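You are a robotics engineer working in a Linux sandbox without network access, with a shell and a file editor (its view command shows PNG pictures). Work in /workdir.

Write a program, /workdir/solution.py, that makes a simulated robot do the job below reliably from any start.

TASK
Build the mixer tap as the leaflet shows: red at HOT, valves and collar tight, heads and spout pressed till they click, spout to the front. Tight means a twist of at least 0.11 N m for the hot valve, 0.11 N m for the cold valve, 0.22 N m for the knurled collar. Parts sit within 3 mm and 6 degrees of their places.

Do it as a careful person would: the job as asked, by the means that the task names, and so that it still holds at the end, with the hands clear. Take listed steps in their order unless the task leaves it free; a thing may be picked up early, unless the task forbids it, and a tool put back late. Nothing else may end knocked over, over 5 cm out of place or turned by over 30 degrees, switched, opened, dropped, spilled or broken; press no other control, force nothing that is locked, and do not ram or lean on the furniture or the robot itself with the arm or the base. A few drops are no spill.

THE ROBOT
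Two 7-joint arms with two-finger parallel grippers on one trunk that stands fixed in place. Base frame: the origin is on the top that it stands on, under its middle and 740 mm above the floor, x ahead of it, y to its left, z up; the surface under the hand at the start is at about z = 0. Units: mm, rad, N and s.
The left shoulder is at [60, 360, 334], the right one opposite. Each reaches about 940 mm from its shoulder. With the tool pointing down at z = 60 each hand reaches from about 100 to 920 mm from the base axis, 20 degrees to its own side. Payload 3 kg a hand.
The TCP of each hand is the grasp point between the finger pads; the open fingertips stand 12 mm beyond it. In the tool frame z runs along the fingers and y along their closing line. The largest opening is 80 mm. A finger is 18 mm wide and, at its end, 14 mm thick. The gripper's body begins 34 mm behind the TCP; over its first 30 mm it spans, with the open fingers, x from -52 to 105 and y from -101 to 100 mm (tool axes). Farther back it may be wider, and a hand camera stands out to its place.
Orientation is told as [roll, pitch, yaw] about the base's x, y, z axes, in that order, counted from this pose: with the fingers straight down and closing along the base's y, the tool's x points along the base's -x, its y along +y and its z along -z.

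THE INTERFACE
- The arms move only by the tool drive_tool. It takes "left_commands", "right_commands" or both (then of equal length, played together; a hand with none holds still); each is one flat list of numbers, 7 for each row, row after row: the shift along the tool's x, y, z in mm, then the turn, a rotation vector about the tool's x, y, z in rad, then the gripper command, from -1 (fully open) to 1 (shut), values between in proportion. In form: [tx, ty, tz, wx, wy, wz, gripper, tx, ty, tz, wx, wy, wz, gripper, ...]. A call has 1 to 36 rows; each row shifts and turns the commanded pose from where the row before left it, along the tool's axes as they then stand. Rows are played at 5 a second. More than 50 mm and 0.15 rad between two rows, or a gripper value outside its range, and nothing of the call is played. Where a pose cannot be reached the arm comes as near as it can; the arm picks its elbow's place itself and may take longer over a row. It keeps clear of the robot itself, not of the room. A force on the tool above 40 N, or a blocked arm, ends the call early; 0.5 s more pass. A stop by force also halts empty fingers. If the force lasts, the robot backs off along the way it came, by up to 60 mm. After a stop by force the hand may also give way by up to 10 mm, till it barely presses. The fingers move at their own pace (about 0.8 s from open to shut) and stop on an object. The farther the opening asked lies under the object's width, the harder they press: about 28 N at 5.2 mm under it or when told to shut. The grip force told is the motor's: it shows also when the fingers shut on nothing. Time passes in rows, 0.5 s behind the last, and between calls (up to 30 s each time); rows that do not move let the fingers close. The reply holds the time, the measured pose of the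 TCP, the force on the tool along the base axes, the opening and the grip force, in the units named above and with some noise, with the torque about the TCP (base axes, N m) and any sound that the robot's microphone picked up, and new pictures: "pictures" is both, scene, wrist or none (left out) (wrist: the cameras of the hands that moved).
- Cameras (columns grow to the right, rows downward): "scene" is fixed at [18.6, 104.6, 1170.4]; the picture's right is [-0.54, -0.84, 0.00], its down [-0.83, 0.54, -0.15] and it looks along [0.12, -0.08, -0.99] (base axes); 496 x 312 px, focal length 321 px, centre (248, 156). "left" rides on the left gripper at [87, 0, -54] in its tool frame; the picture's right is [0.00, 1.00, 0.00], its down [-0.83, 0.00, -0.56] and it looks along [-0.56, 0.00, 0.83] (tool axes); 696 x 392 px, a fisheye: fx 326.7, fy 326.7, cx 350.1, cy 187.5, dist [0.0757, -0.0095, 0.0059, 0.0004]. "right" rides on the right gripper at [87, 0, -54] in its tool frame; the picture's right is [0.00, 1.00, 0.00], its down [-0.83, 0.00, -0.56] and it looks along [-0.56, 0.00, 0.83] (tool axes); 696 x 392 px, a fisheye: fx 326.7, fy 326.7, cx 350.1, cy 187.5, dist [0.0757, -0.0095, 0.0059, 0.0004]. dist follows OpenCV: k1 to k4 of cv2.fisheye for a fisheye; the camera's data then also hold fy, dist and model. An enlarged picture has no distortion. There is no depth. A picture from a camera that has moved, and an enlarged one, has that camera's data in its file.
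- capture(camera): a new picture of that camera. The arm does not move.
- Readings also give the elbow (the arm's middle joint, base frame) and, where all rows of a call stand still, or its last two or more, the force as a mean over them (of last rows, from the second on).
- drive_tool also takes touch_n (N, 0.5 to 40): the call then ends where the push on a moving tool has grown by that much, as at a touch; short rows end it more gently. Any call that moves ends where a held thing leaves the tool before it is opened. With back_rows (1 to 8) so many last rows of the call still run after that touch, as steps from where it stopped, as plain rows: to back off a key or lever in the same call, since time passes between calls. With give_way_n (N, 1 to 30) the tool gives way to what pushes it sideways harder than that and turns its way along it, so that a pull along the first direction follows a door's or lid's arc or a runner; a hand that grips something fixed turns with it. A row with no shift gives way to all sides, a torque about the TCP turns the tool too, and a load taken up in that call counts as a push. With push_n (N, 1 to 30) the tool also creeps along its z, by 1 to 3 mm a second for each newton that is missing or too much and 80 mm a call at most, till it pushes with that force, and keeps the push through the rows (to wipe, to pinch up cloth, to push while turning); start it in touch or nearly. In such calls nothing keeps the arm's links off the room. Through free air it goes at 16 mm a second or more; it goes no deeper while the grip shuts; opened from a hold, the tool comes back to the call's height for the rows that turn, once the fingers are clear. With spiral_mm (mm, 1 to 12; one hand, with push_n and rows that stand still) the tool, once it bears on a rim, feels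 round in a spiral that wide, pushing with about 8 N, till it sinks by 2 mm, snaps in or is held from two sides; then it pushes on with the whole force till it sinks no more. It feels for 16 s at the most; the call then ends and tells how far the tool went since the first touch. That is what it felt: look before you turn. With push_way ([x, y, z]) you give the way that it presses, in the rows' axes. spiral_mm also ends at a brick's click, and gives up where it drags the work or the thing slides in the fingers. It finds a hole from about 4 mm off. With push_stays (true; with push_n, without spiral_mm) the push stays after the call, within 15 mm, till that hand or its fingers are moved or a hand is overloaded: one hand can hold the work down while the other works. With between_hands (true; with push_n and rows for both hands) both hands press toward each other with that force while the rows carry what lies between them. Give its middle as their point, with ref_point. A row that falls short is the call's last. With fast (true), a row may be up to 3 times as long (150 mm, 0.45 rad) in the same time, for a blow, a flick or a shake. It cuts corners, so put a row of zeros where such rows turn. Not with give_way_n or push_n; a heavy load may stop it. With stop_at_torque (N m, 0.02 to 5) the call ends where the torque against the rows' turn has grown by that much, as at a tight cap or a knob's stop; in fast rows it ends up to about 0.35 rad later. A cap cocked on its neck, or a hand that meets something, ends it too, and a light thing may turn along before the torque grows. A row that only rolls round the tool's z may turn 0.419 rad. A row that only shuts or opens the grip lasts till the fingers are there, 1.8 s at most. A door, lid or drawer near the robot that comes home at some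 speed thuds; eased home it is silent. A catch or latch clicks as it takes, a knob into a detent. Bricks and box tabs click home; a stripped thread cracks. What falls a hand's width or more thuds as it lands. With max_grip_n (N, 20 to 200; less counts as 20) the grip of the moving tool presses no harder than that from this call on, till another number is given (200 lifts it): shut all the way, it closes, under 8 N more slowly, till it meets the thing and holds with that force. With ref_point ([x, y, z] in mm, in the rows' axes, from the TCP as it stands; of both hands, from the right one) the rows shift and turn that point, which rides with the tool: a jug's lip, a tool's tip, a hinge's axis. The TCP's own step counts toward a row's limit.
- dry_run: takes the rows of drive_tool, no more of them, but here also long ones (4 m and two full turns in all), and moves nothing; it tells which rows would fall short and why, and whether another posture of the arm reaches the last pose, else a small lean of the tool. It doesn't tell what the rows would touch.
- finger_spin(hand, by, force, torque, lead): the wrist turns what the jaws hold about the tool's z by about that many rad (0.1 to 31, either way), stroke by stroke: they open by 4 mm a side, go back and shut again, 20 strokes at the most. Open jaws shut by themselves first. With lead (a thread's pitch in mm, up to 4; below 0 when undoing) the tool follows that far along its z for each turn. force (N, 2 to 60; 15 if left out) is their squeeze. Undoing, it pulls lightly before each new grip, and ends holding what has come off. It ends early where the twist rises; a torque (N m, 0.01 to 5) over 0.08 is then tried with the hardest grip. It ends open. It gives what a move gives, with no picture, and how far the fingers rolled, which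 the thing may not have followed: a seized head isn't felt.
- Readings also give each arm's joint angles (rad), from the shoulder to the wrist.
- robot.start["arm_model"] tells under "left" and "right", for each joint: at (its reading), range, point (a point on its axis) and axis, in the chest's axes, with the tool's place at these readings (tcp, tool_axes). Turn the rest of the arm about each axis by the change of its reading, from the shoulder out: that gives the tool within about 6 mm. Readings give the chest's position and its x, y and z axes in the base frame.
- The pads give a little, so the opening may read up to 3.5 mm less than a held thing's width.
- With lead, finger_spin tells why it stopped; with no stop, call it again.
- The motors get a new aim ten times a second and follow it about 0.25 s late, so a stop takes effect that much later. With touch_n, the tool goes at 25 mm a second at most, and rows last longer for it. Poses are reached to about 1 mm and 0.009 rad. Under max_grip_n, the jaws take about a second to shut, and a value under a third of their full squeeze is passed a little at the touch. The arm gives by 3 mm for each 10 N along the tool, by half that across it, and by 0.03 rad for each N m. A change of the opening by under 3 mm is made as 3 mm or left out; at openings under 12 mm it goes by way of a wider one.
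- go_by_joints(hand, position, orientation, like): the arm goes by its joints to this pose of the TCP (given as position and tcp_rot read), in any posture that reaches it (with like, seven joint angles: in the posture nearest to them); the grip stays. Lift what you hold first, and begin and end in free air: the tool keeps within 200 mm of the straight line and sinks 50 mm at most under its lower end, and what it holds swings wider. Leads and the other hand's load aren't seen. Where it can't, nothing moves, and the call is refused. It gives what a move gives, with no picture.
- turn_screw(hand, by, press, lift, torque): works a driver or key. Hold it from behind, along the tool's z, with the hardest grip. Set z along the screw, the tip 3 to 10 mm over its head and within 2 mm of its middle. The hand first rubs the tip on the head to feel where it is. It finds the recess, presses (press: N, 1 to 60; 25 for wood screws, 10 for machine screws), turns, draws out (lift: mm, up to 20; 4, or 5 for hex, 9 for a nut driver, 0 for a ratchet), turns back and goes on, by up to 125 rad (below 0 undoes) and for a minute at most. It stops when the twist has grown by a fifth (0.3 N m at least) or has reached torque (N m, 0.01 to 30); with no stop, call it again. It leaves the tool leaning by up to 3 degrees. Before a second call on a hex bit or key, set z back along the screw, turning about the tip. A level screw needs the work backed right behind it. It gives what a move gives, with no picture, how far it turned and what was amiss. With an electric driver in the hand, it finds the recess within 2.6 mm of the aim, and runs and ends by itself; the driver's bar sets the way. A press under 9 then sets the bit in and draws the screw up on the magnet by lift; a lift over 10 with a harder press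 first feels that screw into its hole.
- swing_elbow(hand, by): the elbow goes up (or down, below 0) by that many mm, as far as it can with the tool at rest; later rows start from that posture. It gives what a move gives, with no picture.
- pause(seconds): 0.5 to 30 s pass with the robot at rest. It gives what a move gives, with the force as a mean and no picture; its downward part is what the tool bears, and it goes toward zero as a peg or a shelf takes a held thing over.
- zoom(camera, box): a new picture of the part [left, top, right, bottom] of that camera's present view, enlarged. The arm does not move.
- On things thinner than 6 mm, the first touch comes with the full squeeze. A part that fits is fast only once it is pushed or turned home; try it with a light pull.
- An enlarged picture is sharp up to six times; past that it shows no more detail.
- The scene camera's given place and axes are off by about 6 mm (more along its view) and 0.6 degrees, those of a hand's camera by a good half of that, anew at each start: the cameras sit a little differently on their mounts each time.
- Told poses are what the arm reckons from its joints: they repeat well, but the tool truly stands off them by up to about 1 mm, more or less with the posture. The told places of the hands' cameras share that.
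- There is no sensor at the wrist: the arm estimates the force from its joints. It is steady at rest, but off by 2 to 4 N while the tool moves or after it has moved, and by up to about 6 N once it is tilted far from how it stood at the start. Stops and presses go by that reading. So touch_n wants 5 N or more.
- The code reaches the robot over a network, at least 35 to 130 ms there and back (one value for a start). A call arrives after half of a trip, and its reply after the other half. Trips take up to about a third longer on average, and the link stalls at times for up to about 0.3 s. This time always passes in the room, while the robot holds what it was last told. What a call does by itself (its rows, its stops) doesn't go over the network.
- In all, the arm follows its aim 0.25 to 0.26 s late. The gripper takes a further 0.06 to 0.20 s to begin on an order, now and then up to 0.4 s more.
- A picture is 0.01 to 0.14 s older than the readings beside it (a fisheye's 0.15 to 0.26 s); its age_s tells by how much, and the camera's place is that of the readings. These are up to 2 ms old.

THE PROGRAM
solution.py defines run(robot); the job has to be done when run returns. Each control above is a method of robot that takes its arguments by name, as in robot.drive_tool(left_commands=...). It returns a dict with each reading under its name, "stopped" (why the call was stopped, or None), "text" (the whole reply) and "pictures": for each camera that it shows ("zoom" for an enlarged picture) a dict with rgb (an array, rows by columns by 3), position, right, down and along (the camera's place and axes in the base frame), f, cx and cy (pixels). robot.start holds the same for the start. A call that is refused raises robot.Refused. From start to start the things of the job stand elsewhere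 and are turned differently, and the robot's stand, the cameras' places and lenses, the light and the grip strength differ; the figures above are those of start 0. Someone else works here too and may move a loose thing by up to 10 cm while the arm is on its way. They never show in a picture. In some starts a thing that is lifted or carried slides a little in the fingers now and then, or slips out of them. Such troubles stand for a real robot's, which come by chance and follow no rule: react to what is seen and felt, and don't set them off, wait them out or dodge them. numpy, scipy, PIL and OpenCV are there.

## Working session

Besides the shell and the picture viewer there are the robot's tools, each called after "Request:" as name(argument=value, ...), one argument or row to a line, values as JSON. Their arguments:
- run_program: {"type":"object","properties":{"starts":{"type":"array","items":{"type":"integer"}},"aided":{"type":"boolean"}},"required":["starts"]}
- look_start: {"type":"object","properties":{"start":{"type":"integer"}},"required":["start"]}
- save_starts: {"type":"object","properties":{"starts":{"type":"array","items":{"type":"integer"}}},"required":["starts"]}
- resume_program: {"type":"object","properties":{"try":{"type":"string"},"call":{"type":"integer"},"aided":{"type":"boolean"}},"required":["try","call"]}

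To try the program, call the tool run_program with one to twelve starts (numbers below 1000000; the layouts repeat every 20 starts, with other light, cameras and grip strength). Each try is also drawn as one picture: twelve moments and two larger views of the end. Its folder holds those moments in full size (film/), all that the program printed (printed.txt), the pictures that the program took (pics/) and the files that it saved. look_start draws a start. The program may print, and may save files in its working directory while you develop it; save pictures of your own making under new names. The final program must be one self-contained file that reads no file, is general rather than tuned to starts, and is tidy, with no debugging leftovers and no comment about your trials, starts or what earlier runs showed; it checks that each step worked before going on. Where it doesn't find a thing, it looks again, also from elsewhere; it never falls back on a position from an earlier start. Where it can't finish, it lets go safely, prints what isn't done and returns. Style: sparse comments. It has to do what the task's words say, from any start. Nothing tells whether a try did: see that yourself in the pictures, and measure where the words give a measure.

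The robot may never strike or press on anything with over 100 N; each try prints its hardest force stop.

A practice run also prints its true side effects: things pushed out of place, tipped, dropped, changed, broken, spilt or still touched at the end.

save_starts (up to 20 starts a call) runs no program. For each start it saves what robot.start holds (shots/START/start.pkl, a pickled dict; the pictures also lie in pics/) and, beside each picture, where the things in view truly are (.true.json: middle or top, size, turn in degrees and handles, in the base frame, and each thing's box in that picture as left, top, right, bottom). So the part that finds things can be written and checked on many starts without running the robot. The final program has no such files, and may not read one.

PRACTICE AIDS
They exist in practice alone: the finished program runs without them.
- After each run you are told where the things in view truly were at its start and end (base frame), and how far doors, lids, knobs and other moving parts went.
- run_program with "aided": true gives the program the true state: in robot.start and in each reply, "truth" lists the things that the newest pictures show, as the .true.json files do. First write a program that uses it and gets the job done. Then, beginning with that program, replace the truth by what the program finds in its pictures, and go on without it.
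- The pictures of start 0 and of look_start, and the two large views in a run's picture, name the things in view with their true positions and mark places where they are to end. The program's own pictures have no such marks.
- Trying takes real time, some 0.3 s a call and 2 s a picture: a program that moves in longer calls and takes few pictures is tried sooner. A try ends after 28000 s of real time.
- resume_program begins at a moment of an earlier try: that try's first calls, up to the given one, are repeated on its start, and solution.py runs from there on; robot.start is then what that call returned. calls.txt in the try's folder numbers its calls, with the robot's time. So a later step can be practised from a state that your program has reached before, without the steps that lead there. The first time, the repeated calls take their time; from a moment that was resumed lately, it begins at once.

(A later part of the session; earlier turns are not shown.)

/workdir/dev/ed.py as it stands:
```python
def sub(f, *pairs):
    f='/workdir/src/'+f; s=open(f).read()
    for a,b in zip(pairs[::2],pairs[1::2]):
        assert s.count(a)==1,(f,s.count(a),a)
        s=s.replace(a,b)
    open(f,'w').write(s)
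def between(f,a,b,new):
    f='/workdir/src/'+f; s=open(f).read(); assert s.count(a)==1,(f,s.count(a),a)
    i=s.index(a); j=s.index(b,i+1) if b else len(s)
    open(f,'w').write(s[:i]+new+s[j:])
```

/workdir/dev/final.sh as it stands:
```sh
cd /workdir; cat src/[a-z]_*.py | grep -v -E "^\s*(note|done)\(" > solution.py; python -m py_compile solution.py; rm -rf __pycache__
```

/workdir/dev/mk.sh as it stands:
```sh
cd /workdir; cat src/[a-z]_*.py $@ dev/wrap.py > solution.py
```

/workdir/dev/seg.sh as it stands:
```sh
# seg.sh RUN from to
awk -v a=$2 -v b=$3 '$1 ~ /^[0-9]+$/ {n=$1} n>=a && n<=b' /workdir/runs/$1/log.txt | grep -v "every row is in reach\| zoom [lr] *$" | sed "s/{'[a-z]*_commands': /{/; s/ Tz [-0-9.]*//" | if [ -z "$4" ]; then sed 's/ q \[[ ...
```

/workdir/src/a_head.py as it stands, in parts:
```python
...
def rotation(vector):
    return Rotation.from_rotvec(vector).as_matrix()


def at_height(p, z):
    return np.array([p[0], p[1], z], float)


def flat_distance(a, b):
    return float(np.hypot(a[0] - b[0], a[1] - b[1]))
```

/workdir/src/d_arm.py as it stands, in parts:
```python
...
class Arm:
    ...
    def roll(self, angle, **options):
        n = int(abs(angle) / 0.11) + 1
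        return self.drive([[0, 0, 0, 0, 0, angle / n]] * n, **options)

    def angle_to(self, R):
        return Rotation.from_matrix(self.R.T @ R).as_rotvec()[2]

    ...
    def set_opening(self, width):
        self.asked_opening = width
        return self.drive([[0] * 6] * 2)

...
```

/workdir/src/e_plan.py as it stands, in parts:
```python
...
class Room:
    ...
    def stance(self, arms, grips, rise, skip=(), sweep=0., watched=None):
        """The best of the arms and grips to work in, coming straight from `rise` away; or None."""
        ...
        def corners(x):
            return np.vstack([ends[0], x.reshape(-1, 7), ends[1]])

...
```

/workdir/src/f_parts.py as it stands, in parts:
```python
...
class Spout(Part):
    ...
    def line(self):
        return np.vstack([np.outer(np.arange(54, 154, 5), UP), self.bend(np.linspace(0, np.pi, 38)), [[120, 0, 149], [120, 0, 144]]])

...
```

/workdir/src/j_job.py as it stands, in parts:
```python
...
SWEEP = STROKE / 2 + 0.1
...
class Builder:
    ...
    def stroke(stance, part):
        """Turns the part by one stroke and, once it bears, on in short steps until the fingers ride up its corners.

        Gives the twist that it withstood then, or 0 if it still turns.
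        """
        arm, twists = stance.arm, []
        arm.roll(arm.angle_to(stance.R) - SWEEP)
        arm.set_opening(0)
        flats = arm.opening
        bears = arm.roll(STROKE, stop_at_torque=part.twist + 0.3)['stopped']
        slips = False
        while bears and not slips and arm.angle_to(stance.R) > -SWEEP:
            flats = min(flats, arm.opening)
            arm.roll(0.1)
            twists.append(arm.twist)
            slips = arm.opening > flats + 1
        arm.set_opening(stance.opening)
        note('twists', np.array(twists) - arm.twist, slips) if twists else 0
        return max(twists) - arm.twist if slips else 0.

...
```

```bash
cd /workdir; grep -n -E "felt|stand_over|SETBACK" runs/057_start96/log.txt | sed -n '/^17[0-9][0-9]/,$p' | cut -c1-210 | head -24; sed -n 1985,2017p runs/057_start96/log.txt | cut -c1-260 | sed -e 's/<stroke<tighten drive//' | head -34; cat src/d_arm.py
```

```text
1712:   # SETBACK no free way for the right arm
1833:1775 set_opening<stand_over drive r  3104.9 [275.3, 99.4, 188.0] [0.0, 0.003, 2.617] F [0.4, 0.4, 1.2] Tz -0.02 w 40.9 q [ 0.97  0.1   0.17  2.36 -0.03  0.69 -1.46]
1841:   # felt bush 90.1
1878:1817 set_opening<stand_over<tighten drive r  3169.1 [392.1, -360.3, 738.6] [-0.103, -0.1, 0.806] F [1.2, -0.5, 0.3] Tz -0.06 w 52.8 q [ 0.02 -0.45 -0.01  1.45 -0.    2.   -0.8 ]
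1893:   # felt collar 105.2
2048:   # SETBACK the collar does not get tight
2049:1981 set_opening<stand_over<tighten drive r  3472.0 [275.6, 99.5, 185.7] [-0.017, -0.065, 1.829] F [1.1, -0.4, -0.6] Tz 0.04 w 53.2 q [ 0.74  0.09  0.39  2.41 -0.01  0.59 -0.7 ]
2061:   # felt collar 99.3
2140:   # SETBACK the collar does not get tight
2141:2065 set_opening<stand_over<tighten drive r  3614.0 [274.9, 99.6, 185.6] [-0.005, -0.003, 1.812] F [2.1, -0.6, -0.7] Tz 0.0 w 53.2 q [ 0.7   0.11  0.43  2.37 -0.08  0.67 -0.62]
2150:   # felt collar 99.2
2231:   # SETBACK the collar does not get tight
2232:2148 set_opening<stand_over<tighten drive r  3757.1 [274.1, 100.2, 184.5] [-0.002, 0.002, 1.829] F [2.3, -1.8, 0.8] Tz -0.07 w 53.5 q [ 0.76  0.11  0.37  2.36 -0.07  0.68 -0.64]
2240:   # felt collar 99.3
2309:   # SETBACK the collar does not get tight
2310:2221 set_opening<stand_over<tighten drive r  3898.1 [274.7, 99.5, 184.8] [0.0, 0.003, 1.836] F [1.8, -0.2, -0.6] Tz -0.11 w 52.8 q [ 0.81  0.11  0.32  2.36 -0.06  0.68 -0.66]
2318:   # felt collar 99.0
2357:   # felt collar 99.2
1922 roll r  3376.9 [274.6, 100.7, 121.6] [-0.002, 0.0, 2.454] F [1.7, 0.1, 0.2] Tz -0.05 w 53.2 q [ 0.79  0.26  0.33  2.37 -0.17  0.52 -1.2 ]
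1923 set_opening r  3378.3 [274.2, 100.3, 121.3] [0.0, 0.0, 2.454] F [1.7, 0.6, 0.7] Tz -0.06 w 40.6 q [ 0.79  0.26  0.33  2.37 -0.16  0.53 -1.2 ]
1924 roll r {'right_commands': 10, 'stop_at_torque': 0.8} 3381.7 [275.0, 101.0, 121.1] [0.0, -0.001, 1.409] F [0.9, -0.9, 1.1] Tz 0.22 w 42.3 q [ 0.94  0.25  0.19  2.37 -0.09  0.52 -0.21]
1925 set_opening r  3382.9 [274.0, 100.6, 121.1] [0.0, -0.001, 1.409] F [1.5, -0.3, 0.8] Tz -0.04 w 53.2 q [ 0.94  0.25  0.19  2.37 -0.09  0.52 -0.2 ]
1926 roll r  3385.5 [274.5, 100.7, 121.6] [-0.002, 0.0, 2.456] F [1.3, -0.6, 1.2] Tz 0.15 w 53.2 q [ 0.8   0.26  0.32  2.37 -0.16  0.53 -1.21]
1927 set_opening r  3387.2 [274.2, 100.4, 121.5] [0.0, 0.0, 2.454] F [1.3, -0.5, 2.0] Tz 0.13 w 40.6 q [ 0.8   0.26  0.32  2.37 -0.16  0.53 -1.2 ]
1928 roll r {'right_commands': 10, 'stop_at_torque': 0.8} 3390.6 [275.1, 101.2, 121.1] [0.002, -0.005, 1.41] F [2.2, 0.1, -1.3] Tz 0.12 w 42.3 q [ 0.95  0.25  0.18  2.37 -0.08  0.52 -0.22]
1929 set_opening r  3391.8 [274.1, 100.7, 121.1] [0.002, -0.005, 1.41] F [1.5, -0.1, -1.2] Tz 0.03 w 53.2 q [ 0.95  0.25  0.18  2.38 -0.08  0.52 -0.22]
1930 roll r  3394.4 [274.4, 100.4, 121.2] [0.0, -0.005, 2.451] F [1.4, -1.2, -1.0] Tz 0.15 w 53.2 q [ 0.82  0.26  0.3   2.37 -0.14  0.52 -1.22]
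1931 set_opening r  3396.1 [274.3, 100.3, 121.3] [0.0, -0.003, 2.449] F [0.9, -0.4, -1.1] Tz 0.11 w 40.6 q [ 0.82  0.26  0.3   2.37 -0.14  0.52 -1.21]
1932 roll r {'right_commands': 10, 'stop_at_torque': 0.8} 3399.5 [275.0, 100.7, 121.2] [0.0, -0.004, 1.408] F [-0.6, -2.0, 0.3] Tz 0.29 w 42.3 q [ 0.96  0.25  0.17  2.37 -0.08  0.52 -0.22]
1933 set_opening r  3400.7 [275.0, 100.7, 121.1] [0.0, -0.004, 1.408] F [-0.4, -1.7, -0.1] Tz 0.05 w 53.2 q [ 0.96  0.25  0.17  2.37 -0.08  0.52 -0.22]
1934 roll r  3403.3 [274.6, 100.8, 121.4] [-0.004, -0.002, 2.454] F [0.0, -0.9, 0.8] Tz -0.01 w 53.2 q [ 0.78  0.26  0.34  2.37 -0.17  0.52 -1.2 ]
1935 set_opening r  3404.6 [274.1, 100.6, 121.2] [0.0, -0.002, 2.45] F [-1.8, -1.0, 0.8] Tz -0.08 w 40.6 q [ 0.78  0.26  0.34  2.37 -0.17  0.53 -1.2 ]
1936 roll r {'right_commands': 10, 'stop_at_torque': 0.8} 3408.0 [274.9, 100.8, 121.2] [-0.002, -0.002, 1.412] F [4.7, 0.9, 1.5] Tz 0.21 w 42.3 q [ 0.93  0.25  0.2   2.37 -0.1   0.52 -0.21]
1937 set_opening r  3409.2 [274.9, 100.7, 121.1] [-0.002, -0.002, 1.41] F [1.9, 0.4, 1.2] Tz 0.05 w 53.2 q [ 0.93  0.25  0.2   2.37 -0.1   0.52 -0.21]
1938 roll r  3411.8 [274.6, 100.9, 121.7] [-0.002, 0.0, 2.456] F [0.6, -0.2, 0.1] Tz -0.17 w 53.2 q [ 0.8   0.26  0.32  2.37 -0.16  0.52 -1.21]
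1939 set_opening r  3413.5 [274.7, 100.2, 121.4] [0.0, 0.0, 2.449] F [1.1, 1.3, -0.2] Tz -0.31 w 40.9 q [ 0.8   0.26  0.32  2.37 -0.16  0.53 -1.2 ]
1940 roll r {'right_commands': 10, 'stop_at_torque': 0.8} 3414.6 [273.8, 101.0, 121.5] [0.0, 0.0, 2.349] F [0.5, -0.1, 0.5] Tz 0.23 w 40.9 q [ 0.81  0.26  0.31  2.37 -0.16  0.53 -1.1 ] stopped in row 3 (right hand): the torque grew by the 
1941 roll r  3415.4 [273.8, 101.2, 121.4] [0.0, 0.0, 2.269] F [2.7, 0.8, -0.3] Tz 0.55 w 41.6 q [ 0.82  0.26  0.3   2.37 -0.15  0.53 -1.02]
1942 roll r  3416.3 [274.0, 101.1, 121.4] [0.0, 0.0, 2.161] F [2.5, -0.1, 1.2] Tz 0.53 w 42.3 q [ 0.84  0.26  0.29  2.37 -0.14  0.53 -0.92]
1943 set_opening r  3417.5 [274.0, 101.1, 121.3] [0.0, 0.0, 2.15] F [2.0, 0.3, 0.9] Tz 0.1 w 53.2 q [ 0.84  0.26  0.28  2.37 -0.14  0.53 -0.91]
   # twists [0.45 0.43] True
1944 roll r  3418.7 [273.9, 100.7, 121.2] [0.0, 0.0, 2.461] F [0.9, -0.1, 0.0] Tz 0.15 w 53.2 q [ 0.78  0.26  0.34  2.37 -0.17  0.53 -1.2 ]
1945 set_opening r  3420.7 [274.0, 100.6, 121.3] [0.0, 0.0, 2.452] F [0.3, -1.3, 1.3] Tz 0.07 w 40.9 q [ 0.78  0.26  0.33  2.37 -0.17  0.53 -1.19]
1946 roll r {'right_commands': 10, 'stop_at_torque': 0.8} 3424.5 [274.9, 100.2, 121.3] [-0.002, 0.0, 1.409] F [4.0, -1.1, 2.3] Tz 0.27 w 42.3 q [ 0.93  0.25  0.2   2.37 -0.1   0.52 -0.2 ]
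1947 set_opening r  3425.7 [273.7, 101.2, 121.3] [-0.002, 0.0, 1.409] F [0.7, -0.4, 1.0] Tz 0.04 w 53.5 q [ 0.93  0.25  0.2   2.37 -0.1   0.52 -0.2 ]
1948 roll r  3428.3 [274.2, 100.7, 121.4] [-0.002, 0.0, 2.459] F [0.3, -0.9, 0.7] Tz -0.06 w 53.5 q [ 0.8   0.26  0.32  2.37 -0.17  0.52 -1.2 ]
1949 set_opening r  3430.0 [273.8, 100.9, 121.4] [-0.002, 0.0, 2.452] F [0.7, 0.4, 0.5] Tz -0.3 w 40.9 q [ 0.8   0.26  0.32  2.37 -0.17  0.52 -1.2 ]
1950 roll r {'right_commands': 10, 'stop_at_torque': 0.8} 3431.1 [273.3, 101.6, 121.4] [-0.002, 0.0, 2.335] F [1.2, -0.7, 1.7] Tz 0.13 w 40.9 q [ 0.81  0.26  0.31  2.37 -0.16  0.52 -1.08] stopped in row 3 (right hand): the torque grew by t
1951 roll r  3431.9 [273.3, 101.9, 121.1] [-0.002, 0.0, 2.248] F [3.2, 0.5, 0.4] Tz 0.66 w 41.6 q [ 0.83  0.26  0.3   2.37 -0.16  0.52 -1.  ]
1952 roll r  3432.7 [273.7, 101.6, 121.1] [-0.004, 0.0, 2.136] F [3.7, 1.4, 0.6] Tz 0.36 w 42.3 q [ 0.84  0.26  0.28  2.37 -0.15  0.52 -0.9 ]
1953 set_opening r  3433.9 [273.7, 101.6, 121.1] [-0.003, 0.0, 2.126] F [0.5, -1.0, 0.6] Tz -0.07 w 53.2 q [ 0.84  0.26  0.28  2.37 -0.15  0.52 -0.88]


# ---------------------------------------------------------------- moving

class Setback(Exception):
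    """A step did not work; it may be tried again."""


class Missing(Setback):
    """A part has to be looked for again."""

    def __init__(self, part, reason):
        super().__init__(f'the {part.name} {reason}')
        self.part = part


class Lost(Exception):
    """A part is nowhere to be seen."""


def required(result, complaint):
    if result is None:
        raise Setback(complaint)
    return result


class Arm:
    """One arm with its gripper and camera. Both arms share the newest readings."""

    def __init__(self, robot, side, readings):
        self.robot, self.side, self.readings = robot, side, readings
        self.lens = robot.start['pictures'][side]
        self.mount, self.mount_axes = MOUNT, MOUNT_AXES
        self.asked_opening = self.opening
        self.load, self.way_out, self.clicked = None, None, False

    def read(self, name):
        return np.array(self.readings[f'{self.side}_{name}'], float)

    p = property(lambda self: self.read('position'))
    R = property(lambda self: Rotation.from_euler('xyz', self.read('tcp_rot')).as_matrix() @ TOOL_DOWN)
    q = property(lambda self: self.read('joint angles'))
    opening = property(lambda self: float(self.read('grip_width')))
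    twist = property(lambda self: self.read('torque')[2])

    def tool(self):
        balls = hand_balls(max(self.opening, self.asked_opening))
        return balls if self.load is None else np.vstack([balls, self.load.balls()])

    def call(self, control, **arguments):
        reply = getattr(self.robot, control)(**arguments)
        self.readings.update(reply)
        self.clicked |= any(line.startswith('heard') and ('snap' in line or 'click' in line) for line in reply['text'].split('\n'))
        if self.load is not None and self.opening < max(self.load.width - 5, 3):
            self.check_load()
        return reply

    def check_load(self):
        """The fingers have closed further: the part is gone, or hangs by a thinner section."""
        load, self.load = self.load, None
        self.rest(1.)
        if self.opening < 3:
            load.part.foot = self.p + self.R @ load.foot
            raise Missing(load.part, 'slipped out of the fingers')
        self.load, load.width = load, self.opening

    def commands(self, rows):
        grip = np.clip(1 - self.asked_opening / 40, -1, 1)
        return {self.side + '_commands': [float(v) for row in rows for v in (*row, grip)]}

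    def drive(self, rows, **options):
        return self.call('drive_tool', **self.commands(rows), **options)

    def rows_to(self, p, R, step):
        twist = Rotation.from_matrix(self.R.T @ R).as_rotvec()
        shift = p - self.p
        n = int(np.clip(np.ceil(max(np.linalg.norm(shift) / step, np.linalg.norm(twist) / 0.12)), 1, 34))
        return [[*(shift / n @ self.R @ rotation(twist * i / n)), *(twist / n)] for i in range(n)]

    def line(self, p, R, step=20., rest=0, **options):
        return self.drive(self.rows_to(p, R, step) + [[0] * 6] * rest, **options)

    def reach(self, p, R, step=20., **options):
        """A straight move that has to arrive."""
        reply = self.line(p, R, step, **options)
        if reply['stopped']:
            self.rest(1.)
        if reply['stopped'] or np.linalg.norm(self.p - p) > 5:
            raise Setback(f'the {self.side} hand was held up')

    def withdraw(self):
        if self.way_out is not None:
            self.line(self.way_out, self.R, step=8)
            self.way_out = None

    def settle(self, p, R):
        for _ in range(4):
            if np.linalg.norm((self.p - p) * [1, 1, 0.3]) < 0.5 and Rotation.from_matrix(self.R.T @ R).magnitude() < 0.01:
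                break
            self.drive(0.55 * np.array(self.rows_to(p, R, 20.)))

    def in_reach(self, p, R, step):
        return 'fall short' not in self.robot.dry_run(**self.commands(self.rows_to(p, R, step)))['text']

    def jump(self, q):
        _, _, p, R = forward(self.side, q)
        try:
            reply = self.call('go_by_joints', hand=self.side, position=p.tolist(), like=q.tolist(),
                              orientation=Rotation.from_matrix(R @ TOOL_DOWN).as_euler('xyz').tolist())
        except self.robot.Refused:
            if abs(q - self.q).max() > 0.45 or not self.in_reach(p, R, step=10):
                raise
            reply = self.line(p, R, step=10, touch_n=15)
        if reply['stopped']:
            self.rest(1.)
            raise Setback(f'the {self.side} arm was stopped on its way')

    def roll(self, angle, **options):
        n = int(abs(angle) / 0.11) + 1
        return self.drive([[0, 0, 0, 0, 0, angle / n]] * n, **options)

    def angle_to(self, R):
        return Rotation.from_matrix(self.R.T @ R).as_rotvec()[2]

    def rest(self, seconds=0.5):
        return self.call('pause', seconds=seconds)

    def set_opening(self, width):
        self.asked_opening = width
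        return self.drive([[0] * 6] * 2)

    def camera(self, picture):
        return View(picture, self.p + self.R @ self.mount, self.R @ self.mount_axes)

    def picture(self):
        self.rest()
        return self.camera(self.robot.capture(camera=self.side)['pictures'][self.side])

    def enlarged(self, box):
        return self.robot.zoom(camera=self.side, box=[int(v) for v in box])['pictures']['zoom']

    def close_up(self, point, half):
        """An enlarged picture of at least `half` mm around a point."""
        self.rest()
        whole = self.camera(self.lens)
        px = int(np.clip(half * whole.scale(point), 58, whole.size[1] // 2))
        middle = np.clip(whole.project(point), px, whole.size - px).astype(int)
        return self.camera(self.enlarged([*(middle - px), *(middle + px)]))

    def view_of(self, part, foot, axes):
        if part.height > 100:
            return self.picture()
        return self.close_up(foot + axes[:, 2] * part.height / 2, 40)

    def push_down(self, force, **options):
        return self.drive([[0] * 6] * 10, push_n=force, push_way=(-UP @ self.R).tolist(), **options)

    def calibrate(self):
        self.set_opening(80)
        lens = View(self.lens, MOUNT, MOUNT_AXES)
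        columns = lens.project([[5, -50, -4], [5, 50, -4]])[:, 0].astype(int)
        pictures = [self.enlarged([u - 66, lens.size[1] - 132, u + 66, lens.size[1]]) for u in columns]
        mount, axes, share = fit_mount(pictures, self.opening)
        if share > 0.7:
            self.mount, self.mount_axes = mount, axes
        return share > 0.7
```

```bash
cd /workdir/dev; grep -n -A2 "^def rotation\|^def flat_distance\|^def at_height" ../src/*.py | cut -c1-150; python - <<'E'
from ed import *
sub('j_job.py','''        arm.roll(arm.angle_to(stance.R) - SWEEP)
        arm.set_opening(0)
        flats = arm.opening
''','''        arm.line(at_height(stance.p, arm.p[2]), stance.R @ rotation([0, 0, -SWEEP]))
        arm.set_opening(0)
        flats, middle = arm.opening, arm.p
''')
sub('j_job.py','''            slips = arm.opening > flats + 1
''','''            slips = arm.opening > flats + 1 or flat_distance(arm.p, middle) > 3
''')
sub('j_job.py','until the fingers ride up its corners.','until the fingers begin to slip on it.')
E
cd ..; sh dev/mk.sh
```

```text
../src/a_head.py:41:def rotation(vector):
../src/a_head.py-42-    return Rotation.from_rotvec(vector).as_matrix()
../src/a_head.py-43-
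--
../src/a_head.py:45:def at_height(p, z):
../src/a_head.py-46-    return np.array([p[0], p[1], z], float)
../src/a_head.py-47-
--
../src/a_head.py:49:def flat_distance(a, b):
../src/a_head.py-50-    return float(np.hypot(a[0] - b[0], a[1] - b[1]))
```

Request:
run_program(
  starts=[69,84,88,96],
  aided=true,
)

```text
start 69: the program ran to its end; ended at 1265 s after 787 calls; force stops 1, the hardest at 46 N; side effects: none; picture: runs/058_start69/film.png
truly, at the start (base frame, mm): valve shroud middle [420.0, 509.0, 22.0], turned 150.0 degrees; valve shroud middle [188.0, 248.0, 22.0], turned 68.0 degrees; spout bush middle [230.0, 472.0, 13.0], turned -71.0 degrees; hot valve middle [432.0, 603.0, 11.0], turned 81.0 degrees; hot tap head middle [454.0, -111.0, 16.0], turned 149.0 degrees; cold valve middle [315.0, 463.0, 33.0], turned -90.0 degrees; cold tap head middle [182.0, -153.0, 16.0], turned -88.0 degrees; knurled collar middle [114.0, 73.0, 10.0], turned -117.0 degrees; swan neck spout middle [317.0, -50.0, 115.0], turned -90.0 degrees; leaflet middle [559.0, 233.0, 133.0], turned -91.0 degrees
truly, at the end (base frame, mm): valve shroud middle [276.0, 110.0, 104.0], turned 90.0 degrees; valve shroud middle [274.0, 291.0, 104.0], turned -83.0 degrees; spout bush middle [275.0, 200.0, 103.0], turned -159.0 degrees; hot valve middle [275.0, 290.0, 113.0], turned -76.0 degrees; hot tap head middle [275.0, 290.0, 143.0], turned 178.0 degrees; cold valve middle [275.0, 110.0, 113.0], turned -158.0 degrees; cold tap head middle [275.0, 110.0, 143.0], turned 17.0 degrees; knurled collar middle [275.0, 200.0, 109.0], turned -72.0 degrees; swan neck spout middle [216.0, 200.0, 195.0], turned -90.0 degrees
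The cold valve is tight at 0.53 N m.
The hot valve is tight at 0.52 N m.
Trying again: the cold head is not where it was.
The collar is tight at 0.54 N m.

start 84: the program ran to its end; ended at 1183 s after 694 calls; force stops 1, the hardest at 47 N; side effects: none; picture: runs/058_start84/film.png
truly, at the start (base frame, mm): valve shroud middle [95.0, 95.0, 22.0], turned 105.0 degrees; valve shroud middle [366.0, 206.0, 22.0], turned -32.0 degrees; spout bush middle [92.0, 179.0, 13.0], turned -63.0 degrees; hot valve middle [333.0, 481.0, 11.0], turned 149.0 degrees; hot tap head middle [296.0, -206.0, 16.0], turned -81.0 degrees; cold valve middle [315.0, 363.0, 33.0], turned -90.0 degrees; knurled collar middle [137.0, -42.0, 10.0], turned -76.0 degrees; swan neck spout middle [317.0, -150.0, 115.0], turned -90.0 degrees; leaflet middle [608.0, 133.0, 133.0], turned -91.0 degrees; thread tape reel middle [740.0, -410.0, 8.0], turned -90.0 degrees
truly, at the end (base frame, mm): valve shroud middle [276.0, 190.0, 104.0], turned 89.0 degrees; valve shroud middle [276.0, 10.0, 104.0], turned -47.0 degrees; spout bush middle [275.0, 100.0, 103.0], turned -81.0 degrees; hot valve middle [275.0, 190.0, 113.0], turned -101.0 degrees; hot tap head middle [275.0, 190.0, 143.0], turned -96.0 degrees; cold valve middle [275.0, 10.0, 113.0], turned -113.0 degrees; cold tap head middle [275.0, 10.0, 143.0], turned 138.0 degrees; knurled collar middle [275.0, 100.0, 109.0], turned -141.0 degrees; swan neck spout middle [216.0, 100.0, 195.0], turned -90.0 degrees
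The cold valve is tight at 0.52 N m.
The hot valve is tight at 0.45 N m.
The collar is tight at 0.54 N m.

start 88: the program ran to its end; ended at 1420 s after 885 calls; force stops 0; side effects: none; picture: runs/058_start88/film.png
truly, at the start (base frame, mm): valve shroud middle [206.0, 161.0, 22.0], turned 167.0 degrees; valve shroud middle [60.0, -102.0, 22.0], turned 144.0 degrees; spout bush middle [415.0, -68.0, 13.0], turned -124.0 degrees; hot valve middle [315.0, 118.0, 33.0], turned -90.0 degrees; hot tap head middle [358.0, -571.0, 16.0], turned -51.0 degrees; cold valve middle [306.0, -29.0, 11.0], turned 95.0 degrees; cold tap head middle [267.0, -551.0, 16.0], turned -105.0 degrees; knurled collar middle [185.0, -334.0, 10.0], turned -56.0 degrees; swan neck spout middle [317.0, -450.0, 115.0], turned -90.0 degrees; leaflet middle [609.0, -101.0, 133.0], turned -78.0 degrees
truly, at the end (base frame, mm): valve shroud middle [276.0, -109.0, 104.0], turned -28.0 degrees; valve shroud middle [275.0, -290.0, 104.0], turned -141.0 degrees; spout bush middle [276.0, -200.0, 102.0], turned -154.0 degrees; hot valve middle [275.0, -110.0, 113.0], turned -96.0 degrees; hot tap head middle [275.0, -110.0, 143.0], turned 69.0 degrees; cold valve middle [275.0, -290.0, 113.0], turned -30.0 degrees; cold tap head middle [275.0, -290.0, 143.0], turned -45.0 degrees; knurled collar middle [275.0, -200.0, 109.0], turned 26.0 degrees; swan neck spout middle [216.0, -200.0, 195.0], turned -90.0 degrees
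The hot valve is tight at 0.57 N m.
Trying again: no room at the cold valve.
Trying again: the cold valve has moved.
The cold valve is tight at 0.40 N m.
The collar is tight at 0.79 N m.

start 96: the program ran to its end; ended at 1233 s after 761 calls; force stops 0; side effects: none; picture: runs/058_start96/film.png
truly, at the start (base frame, mm): valve shroud middle [80.0, 134.0, 22.0], turned -34.0 degrees; valve shroud middle [464.0, 243.0, 22.0], turned 94.0 degrees; spout bush middle [370.0, 232.0, 13.0], turned -101.0 degrees; hot valve middle [413.0, 551.0, 11.0], turned 21.0 degrees; hot tap head middle [358.0, -241.0, 16.0], turned -118.0 degrees; cold valve middle [315.0, 363.0, 33.0], turned -90.0 degrees; cold tap head middle [105.0, -190.0, 16.0], turned -130.0 degrees; knurled collar middle [114.0, -97.0, 10.0], turned -105.0 degrees; swan neck spout middle [317.0, -150.0, 115.0], turned -90.0 degrees; leaflet middle [605.0, 54.0, 133.0], turned -91.0 degrees; thread tape reel middle [740.0, -410.0, 8.0], turned -90.0 degrees
truly, at the end (base frame, mm): valve shroud middle [275.0, 191.0, 104.0], turned -46.0 degrees; valve shroud middle [275.0, 11.0, 104.0], turned 78.0 degrees; spout bush middle [275.0, 100.0, 102.0], turned -129.0 degrees; hot valve middle [275.0, 190.0, 113.0], turned -133.0 degrees; hot tap head middle [275.0, 190.0, 143.0], turned -44.0 degrees; cold valve middle [275.0, 10.0, 113.0], turned -113.0 degrees; cold tap head middle [275.0, 10.0, 143.0], turned -145.0 degrees; knurled collar middle [275.0, 100.0, 109.0], turned 27.0 degrees; swan neck spout middle [216.0, 100.0, 195.0], turned -90.0 degrees
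The cold valve is tight at 0.59 N m.
The hot valve is tight at 0.54 N m.
Trying again: the cold shroud is not where it was.
Trying again: no free way for the right arm.
The collar is tight at 0.57 N m.
```

```bash
cd /workdir; for s in 69 84; do echo == $s; n=$(grep -n "passed its limit" runs/058_start$s/log.txt | head -1 | cut -d: -f1); sed -n "$((n-8)),$((n+6))p" runs/058_start$s/log.txt | sed -e 's/ q \[[^]]*\]//' -e "s/{'[a-z]*_commands'/{/" | cut -c1-250; done
```

```text
== 69
329 set_opening<stroke<tighten drive r  486.4 [277.0, 290.3, 118.8] [0.0, 0.002, -2.92] F [4.0, -20.7, 4.0] Tz 0.08 w 20.9
330 roll<stroke<tighten drive r {: 10, 'stop_at_torque': 0.41} 489.0 [276.3, 288.9, 118.2] [0.0, 0.002, 2.318] F [1.0, -27.4, 3.3] Tz 0.17 w 20.9
331 set_opening<stroke<tighten drive r  490.6 [276.3, 288.8, 118.2] [0.0, 0.0, 2.318] F [-0.2, -0.4, -1.1] Tz 0.03 w 33.9
332 line<stroke<tighten drive r  493.0 [274.2, 295.6, 119.4] [-0.007, 0.001, -2.908] F [0.9, -4.2, 0.6] Tz -0.02 w 34.8
333 set_opening<stroke<tighten drive r  494.4 [277.5, 290.7, 118.9] [0.002, -0.001, -2.908] F [5.6, -23.8, 4.9] Tz 0.12 w 20.9
334 roll<stroke<tighten drive r {: 10, 'stop_at_torque': 0.41} 497.1 [276.6, 288.5, 118.6] [0.003, 0.002, 2.332] F [1.9, -31.4, 5.8] Tz 0.11 w 20.9
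335 set_opening<stroke<tighten drive r  498.7 [276.6, 288.4, 118.6] [0.003, 0.0, 2.335] F [0.4, 1.0, 0.2] Tz 0.04 w 33.9
336 line<stroke<tighten drive r  501.1 [271.2, 296.5, 119.0] [-0.007, 0.0, -2.922] F [-1.3, -9.0, 1.9] Tz -0.21 w 36.0
337 set_opening<stroke<tighten drive r  502.0 [273.1, 289.6, 118.7] [0.002, 0.003, -2.92] F [-0.1, -5.4, 1.6] Tz -0.06 w 20.9 stopped in row 1 (right hand): the force on the tool passed its limit at 46 N (the readings are from after the stop); the co
338 roll<stroke<tighten drive r {: 10, 'stop_at_torque': 0.41} 505.0 [273.7, 291.3, 117.3] [0.0, 0.0, 2.309] F [3.6, 3.1, -0.6] Tz -0.06 w 21.2
339 set_opening<stroke<tighten drive r  506.7 [273.8, 291.3, 117.3] [0.002, 0.0, 2.307] F [0.7, 0.2, -0.5] Tz -0.16 w 34.2
340 line<stroke<tighten drive r  509.1 [274.0, 289.5, 118.7] [-0.002, 0.003, -2.904] F [-0.7, 1.1, 1.0] Tz -0.02 w 34.2
341 set_opening<stroke<tighten drive r  510.4 [274.1, 289.4, 118.7] [-0.002, 0.003, -2.902] F [0.3, 1.1, 0.6] Tz 0.12 w 20.9
342 roll<stroke<tighten drive r {: 10, 'stop_at_torque': 0.41} 513.0 [274.3, 290.5, 118.3] [-0.003, 0.004, 2.326] F [0.8, 5.9, -0.8] Tz -0.03 w 20.9
343 set_opening<stroke<tighten drive r  514.9 [274.3, 290.6, 118.3] [-0.003, 0.003, 2.324] F [-0.2, 0.2, -0.6] Tz 0.0 w 33.9
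== 84
630 set_opening<stroke<tighten drive r  1059.9 [274.2, 100.5, 121.8] [0.002, -0.001, 2.457] F [-25.0, -17.8, 8.2] Tz 0.05 w 40.9
631 roll<stroke<tighten drive r {: 10, 'stop_at_torque': 0.52} 1062.5 [274.9, 101.4, 121.3] [0.0, 0.003, 1.408] F [-24.5, -16.1, 3.6] Tz 0.11 w 40.9
632 set_opening<stroke<tighten drive r  1064.6 [274.7, 101.4, 121.2] [0.0, 0.002, 1.408] F [-1.4, 0.2, -2.8] Tz 0.11 w 52.8
633 line<stroke<tighten drive r  1067.1 [280.7, 103.0, 121.6] [-0.016, -0.002, 2.451] F [-5.8, -2.8, -2.9] Tz -0.06 w 53.9
634 set_opening<stroke<tighten drive r  1068.5 [277.1, 98.2, 120.9] [-0.005, 0.002, 2.454] F [-15.8, -17.6, 3.9] Tz 0.14 w 40.9
635 roll<stroke<tighten drive r {: 10, 'stop_at_torque': 0.52} 1071.1 [274.3, 97.8, 120.0] [0.0, 0.0, 1.414] F [-25.6, -20.9, 5.1] Tz 0.14 w 40.9
636 set_opening<stroke<tighten drive r  1072.8 [274.1, 97.7, 120.0] [0.0, 0.0, 1.415] F [-1.4, 0.0, -1.0] Tz 0.05 w 52.8
637 line<stroke<tighten drive r  1075.2 [279.8, 104.3, 122.1] [-0.013, -0.005, 2.449] F [-13.4, -8.1, 0.3] Tz 0.02 w 55.3
638 set_opening<stroke<tighten drive r  1076.3 [274.1, 100.2, 122.0] [0.003, -0.002, 2.454] F [-1.9, -2.4, -1.2] Tz 0.0 w 40.9 stopped in row 1 (right hand): the force on the tool passed its limit at 47 N (the readings are from after the stop); the c
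639 roll<stroke<tighten drive r {: 10, 'stop_at_torque': 0.52} 1079.0 [274.4, 100.1, 121.6] [0.002, -0.002, 1.402] F [-0.6, 1.4, -2.1] Tz 0.04 w 41.3
640 set_opening<stroke<tighten drive r  1080.2 [274.3, 100.1, 121.5] [0.002, -0.002, 1.402] F [-0.8, 1.0, -1.3] Tz 0.03 w 53.2
641 line<stroke<tighten drive r  1082.6 [276.1, 100.5, 122.2] [0.004, 0.0, 2.461] F [0.6, 0.7, -4.2] Tz 0.06 w 53.2
642 set_opening<stroke<tighten drive r  1084.4 [274.6, 100.1, 121.8] [0.005, 0.002, 2.459] F [-2.4, -3.5, -2.1] Tz 0.06 w 42.3
643 roll<stroke<tighten drive r {: 10, 'stop_at_torque': 0.52} 1087.0 [274.4, 100.0, 121.4] [0.005, 0.006, 1.417] F [-2.2, -1.8, -1.3] Tz -0.02 w 42.3
644 set_opening<stroke<tighten drive r  1088.2 [275.3, 100.6, 121.3] [0.005, 0.005, 1.409] F [-0.3, 0.0, -2.1] Tz -0.01 w 52.5
```

```bash
cd /workdir/dev; python - <<'E'
from ed import *
sub('j_job.py','''        arm.line(at_height(stance.p, arm.p[2]), stance.R @ rotation([0, 0, -SWEEP]))
''','''        arm.roll(arm.angle_to(stance.R) - SWEEP)
''')
E
cd ..; sed -n 86,106p src/j_job.py; grep -h "# twists" runs/058_*/log.txt | sed -e 's/   # twists //' | tr '\n' '|'; sh dev/final.sh; grep -n -E "truly|\bnote\(|open\(|pickle|truth" solution.py | cut -c1-120; wc -l solution.py
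```

```text
    @staticmethod
    def stroke(stance, part):
        """Turns the part by one stroke and, once it bears, on in short steps until the fingers begin to slip on it.

        Gives the twist that it withstood then, or 0 if it still turns.
        """
        arm, twists = stance.arm, []
        arm.roll(arm.angle_to(stance.R) - SWEEP)
        arm.set_opening(0)
        flats, middle = arm.opening, arm.p
        bears = arm.roll(STROKE, stop_at_torque=part.twist + 0.3)['stopped']
        slips = False
        while bears and not slips and arm.angle_to(stance.R) > -SWEEP:
            flats = min(flats, arm.opening)
            arm.roll(0.1)
            twists.append(arm.twist)
            slips = arm.opening > flats + 1 or flat_distance(arm.p, middle) > 3
        arm.set_opening(stance.opening)
        note('twists', np.array(twists) - arm.twist, slips) if twists else 0
        return max(twists) - arm.twist if slips else 0.

[0.53 0.33] True|[0.37 0.52 0.48] True|[0.54 0.47] True|[0.52 0.34] True|[0.45 0.3 ] True|[0.54 0.33] True|[0.57 0.41] True|[0.33 0.4 ] True|[0.36 0.11 0.06] False|[0.79 0.45] True|[0.59] True|[0.54] True|[0.57 0.42] True|1423:    def note(self, part, foot, axes):
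1483:                self.note(part, sighting.foot, sighting.axes)
1489:        self.note(self.spout, self.block + 3 * UP - 1.5 * heading(outlet), turn(2, outlet) @ turn(1, 0.04))
1496:            return self.note(self.spout, self.centre + self.spout.rest * UP, self.spout.axes) if seated else self.f
1497:        self.note(self.spout, foot, axes)
1503:        return self.note(self.spout, *(self.spout.settled(foot, axes) if flat else (foot, axes)))
1553:        self.note(part, *best[1:])
1656:            self.bench.note(part, foot, axes)
1705:                self.bench.note(part, *resting)
1755:        self.bench.note(load.part, arm.p + arm.R @ load.foot, arm.R @ load.axes)
1799:        self.bench.note(part, *part.settled(part.foot, part.axes))
2017:        self.bench.note(part, self.bench.seat(part.seat) + height * UP, np.eye(3))
2085 solution.py
```

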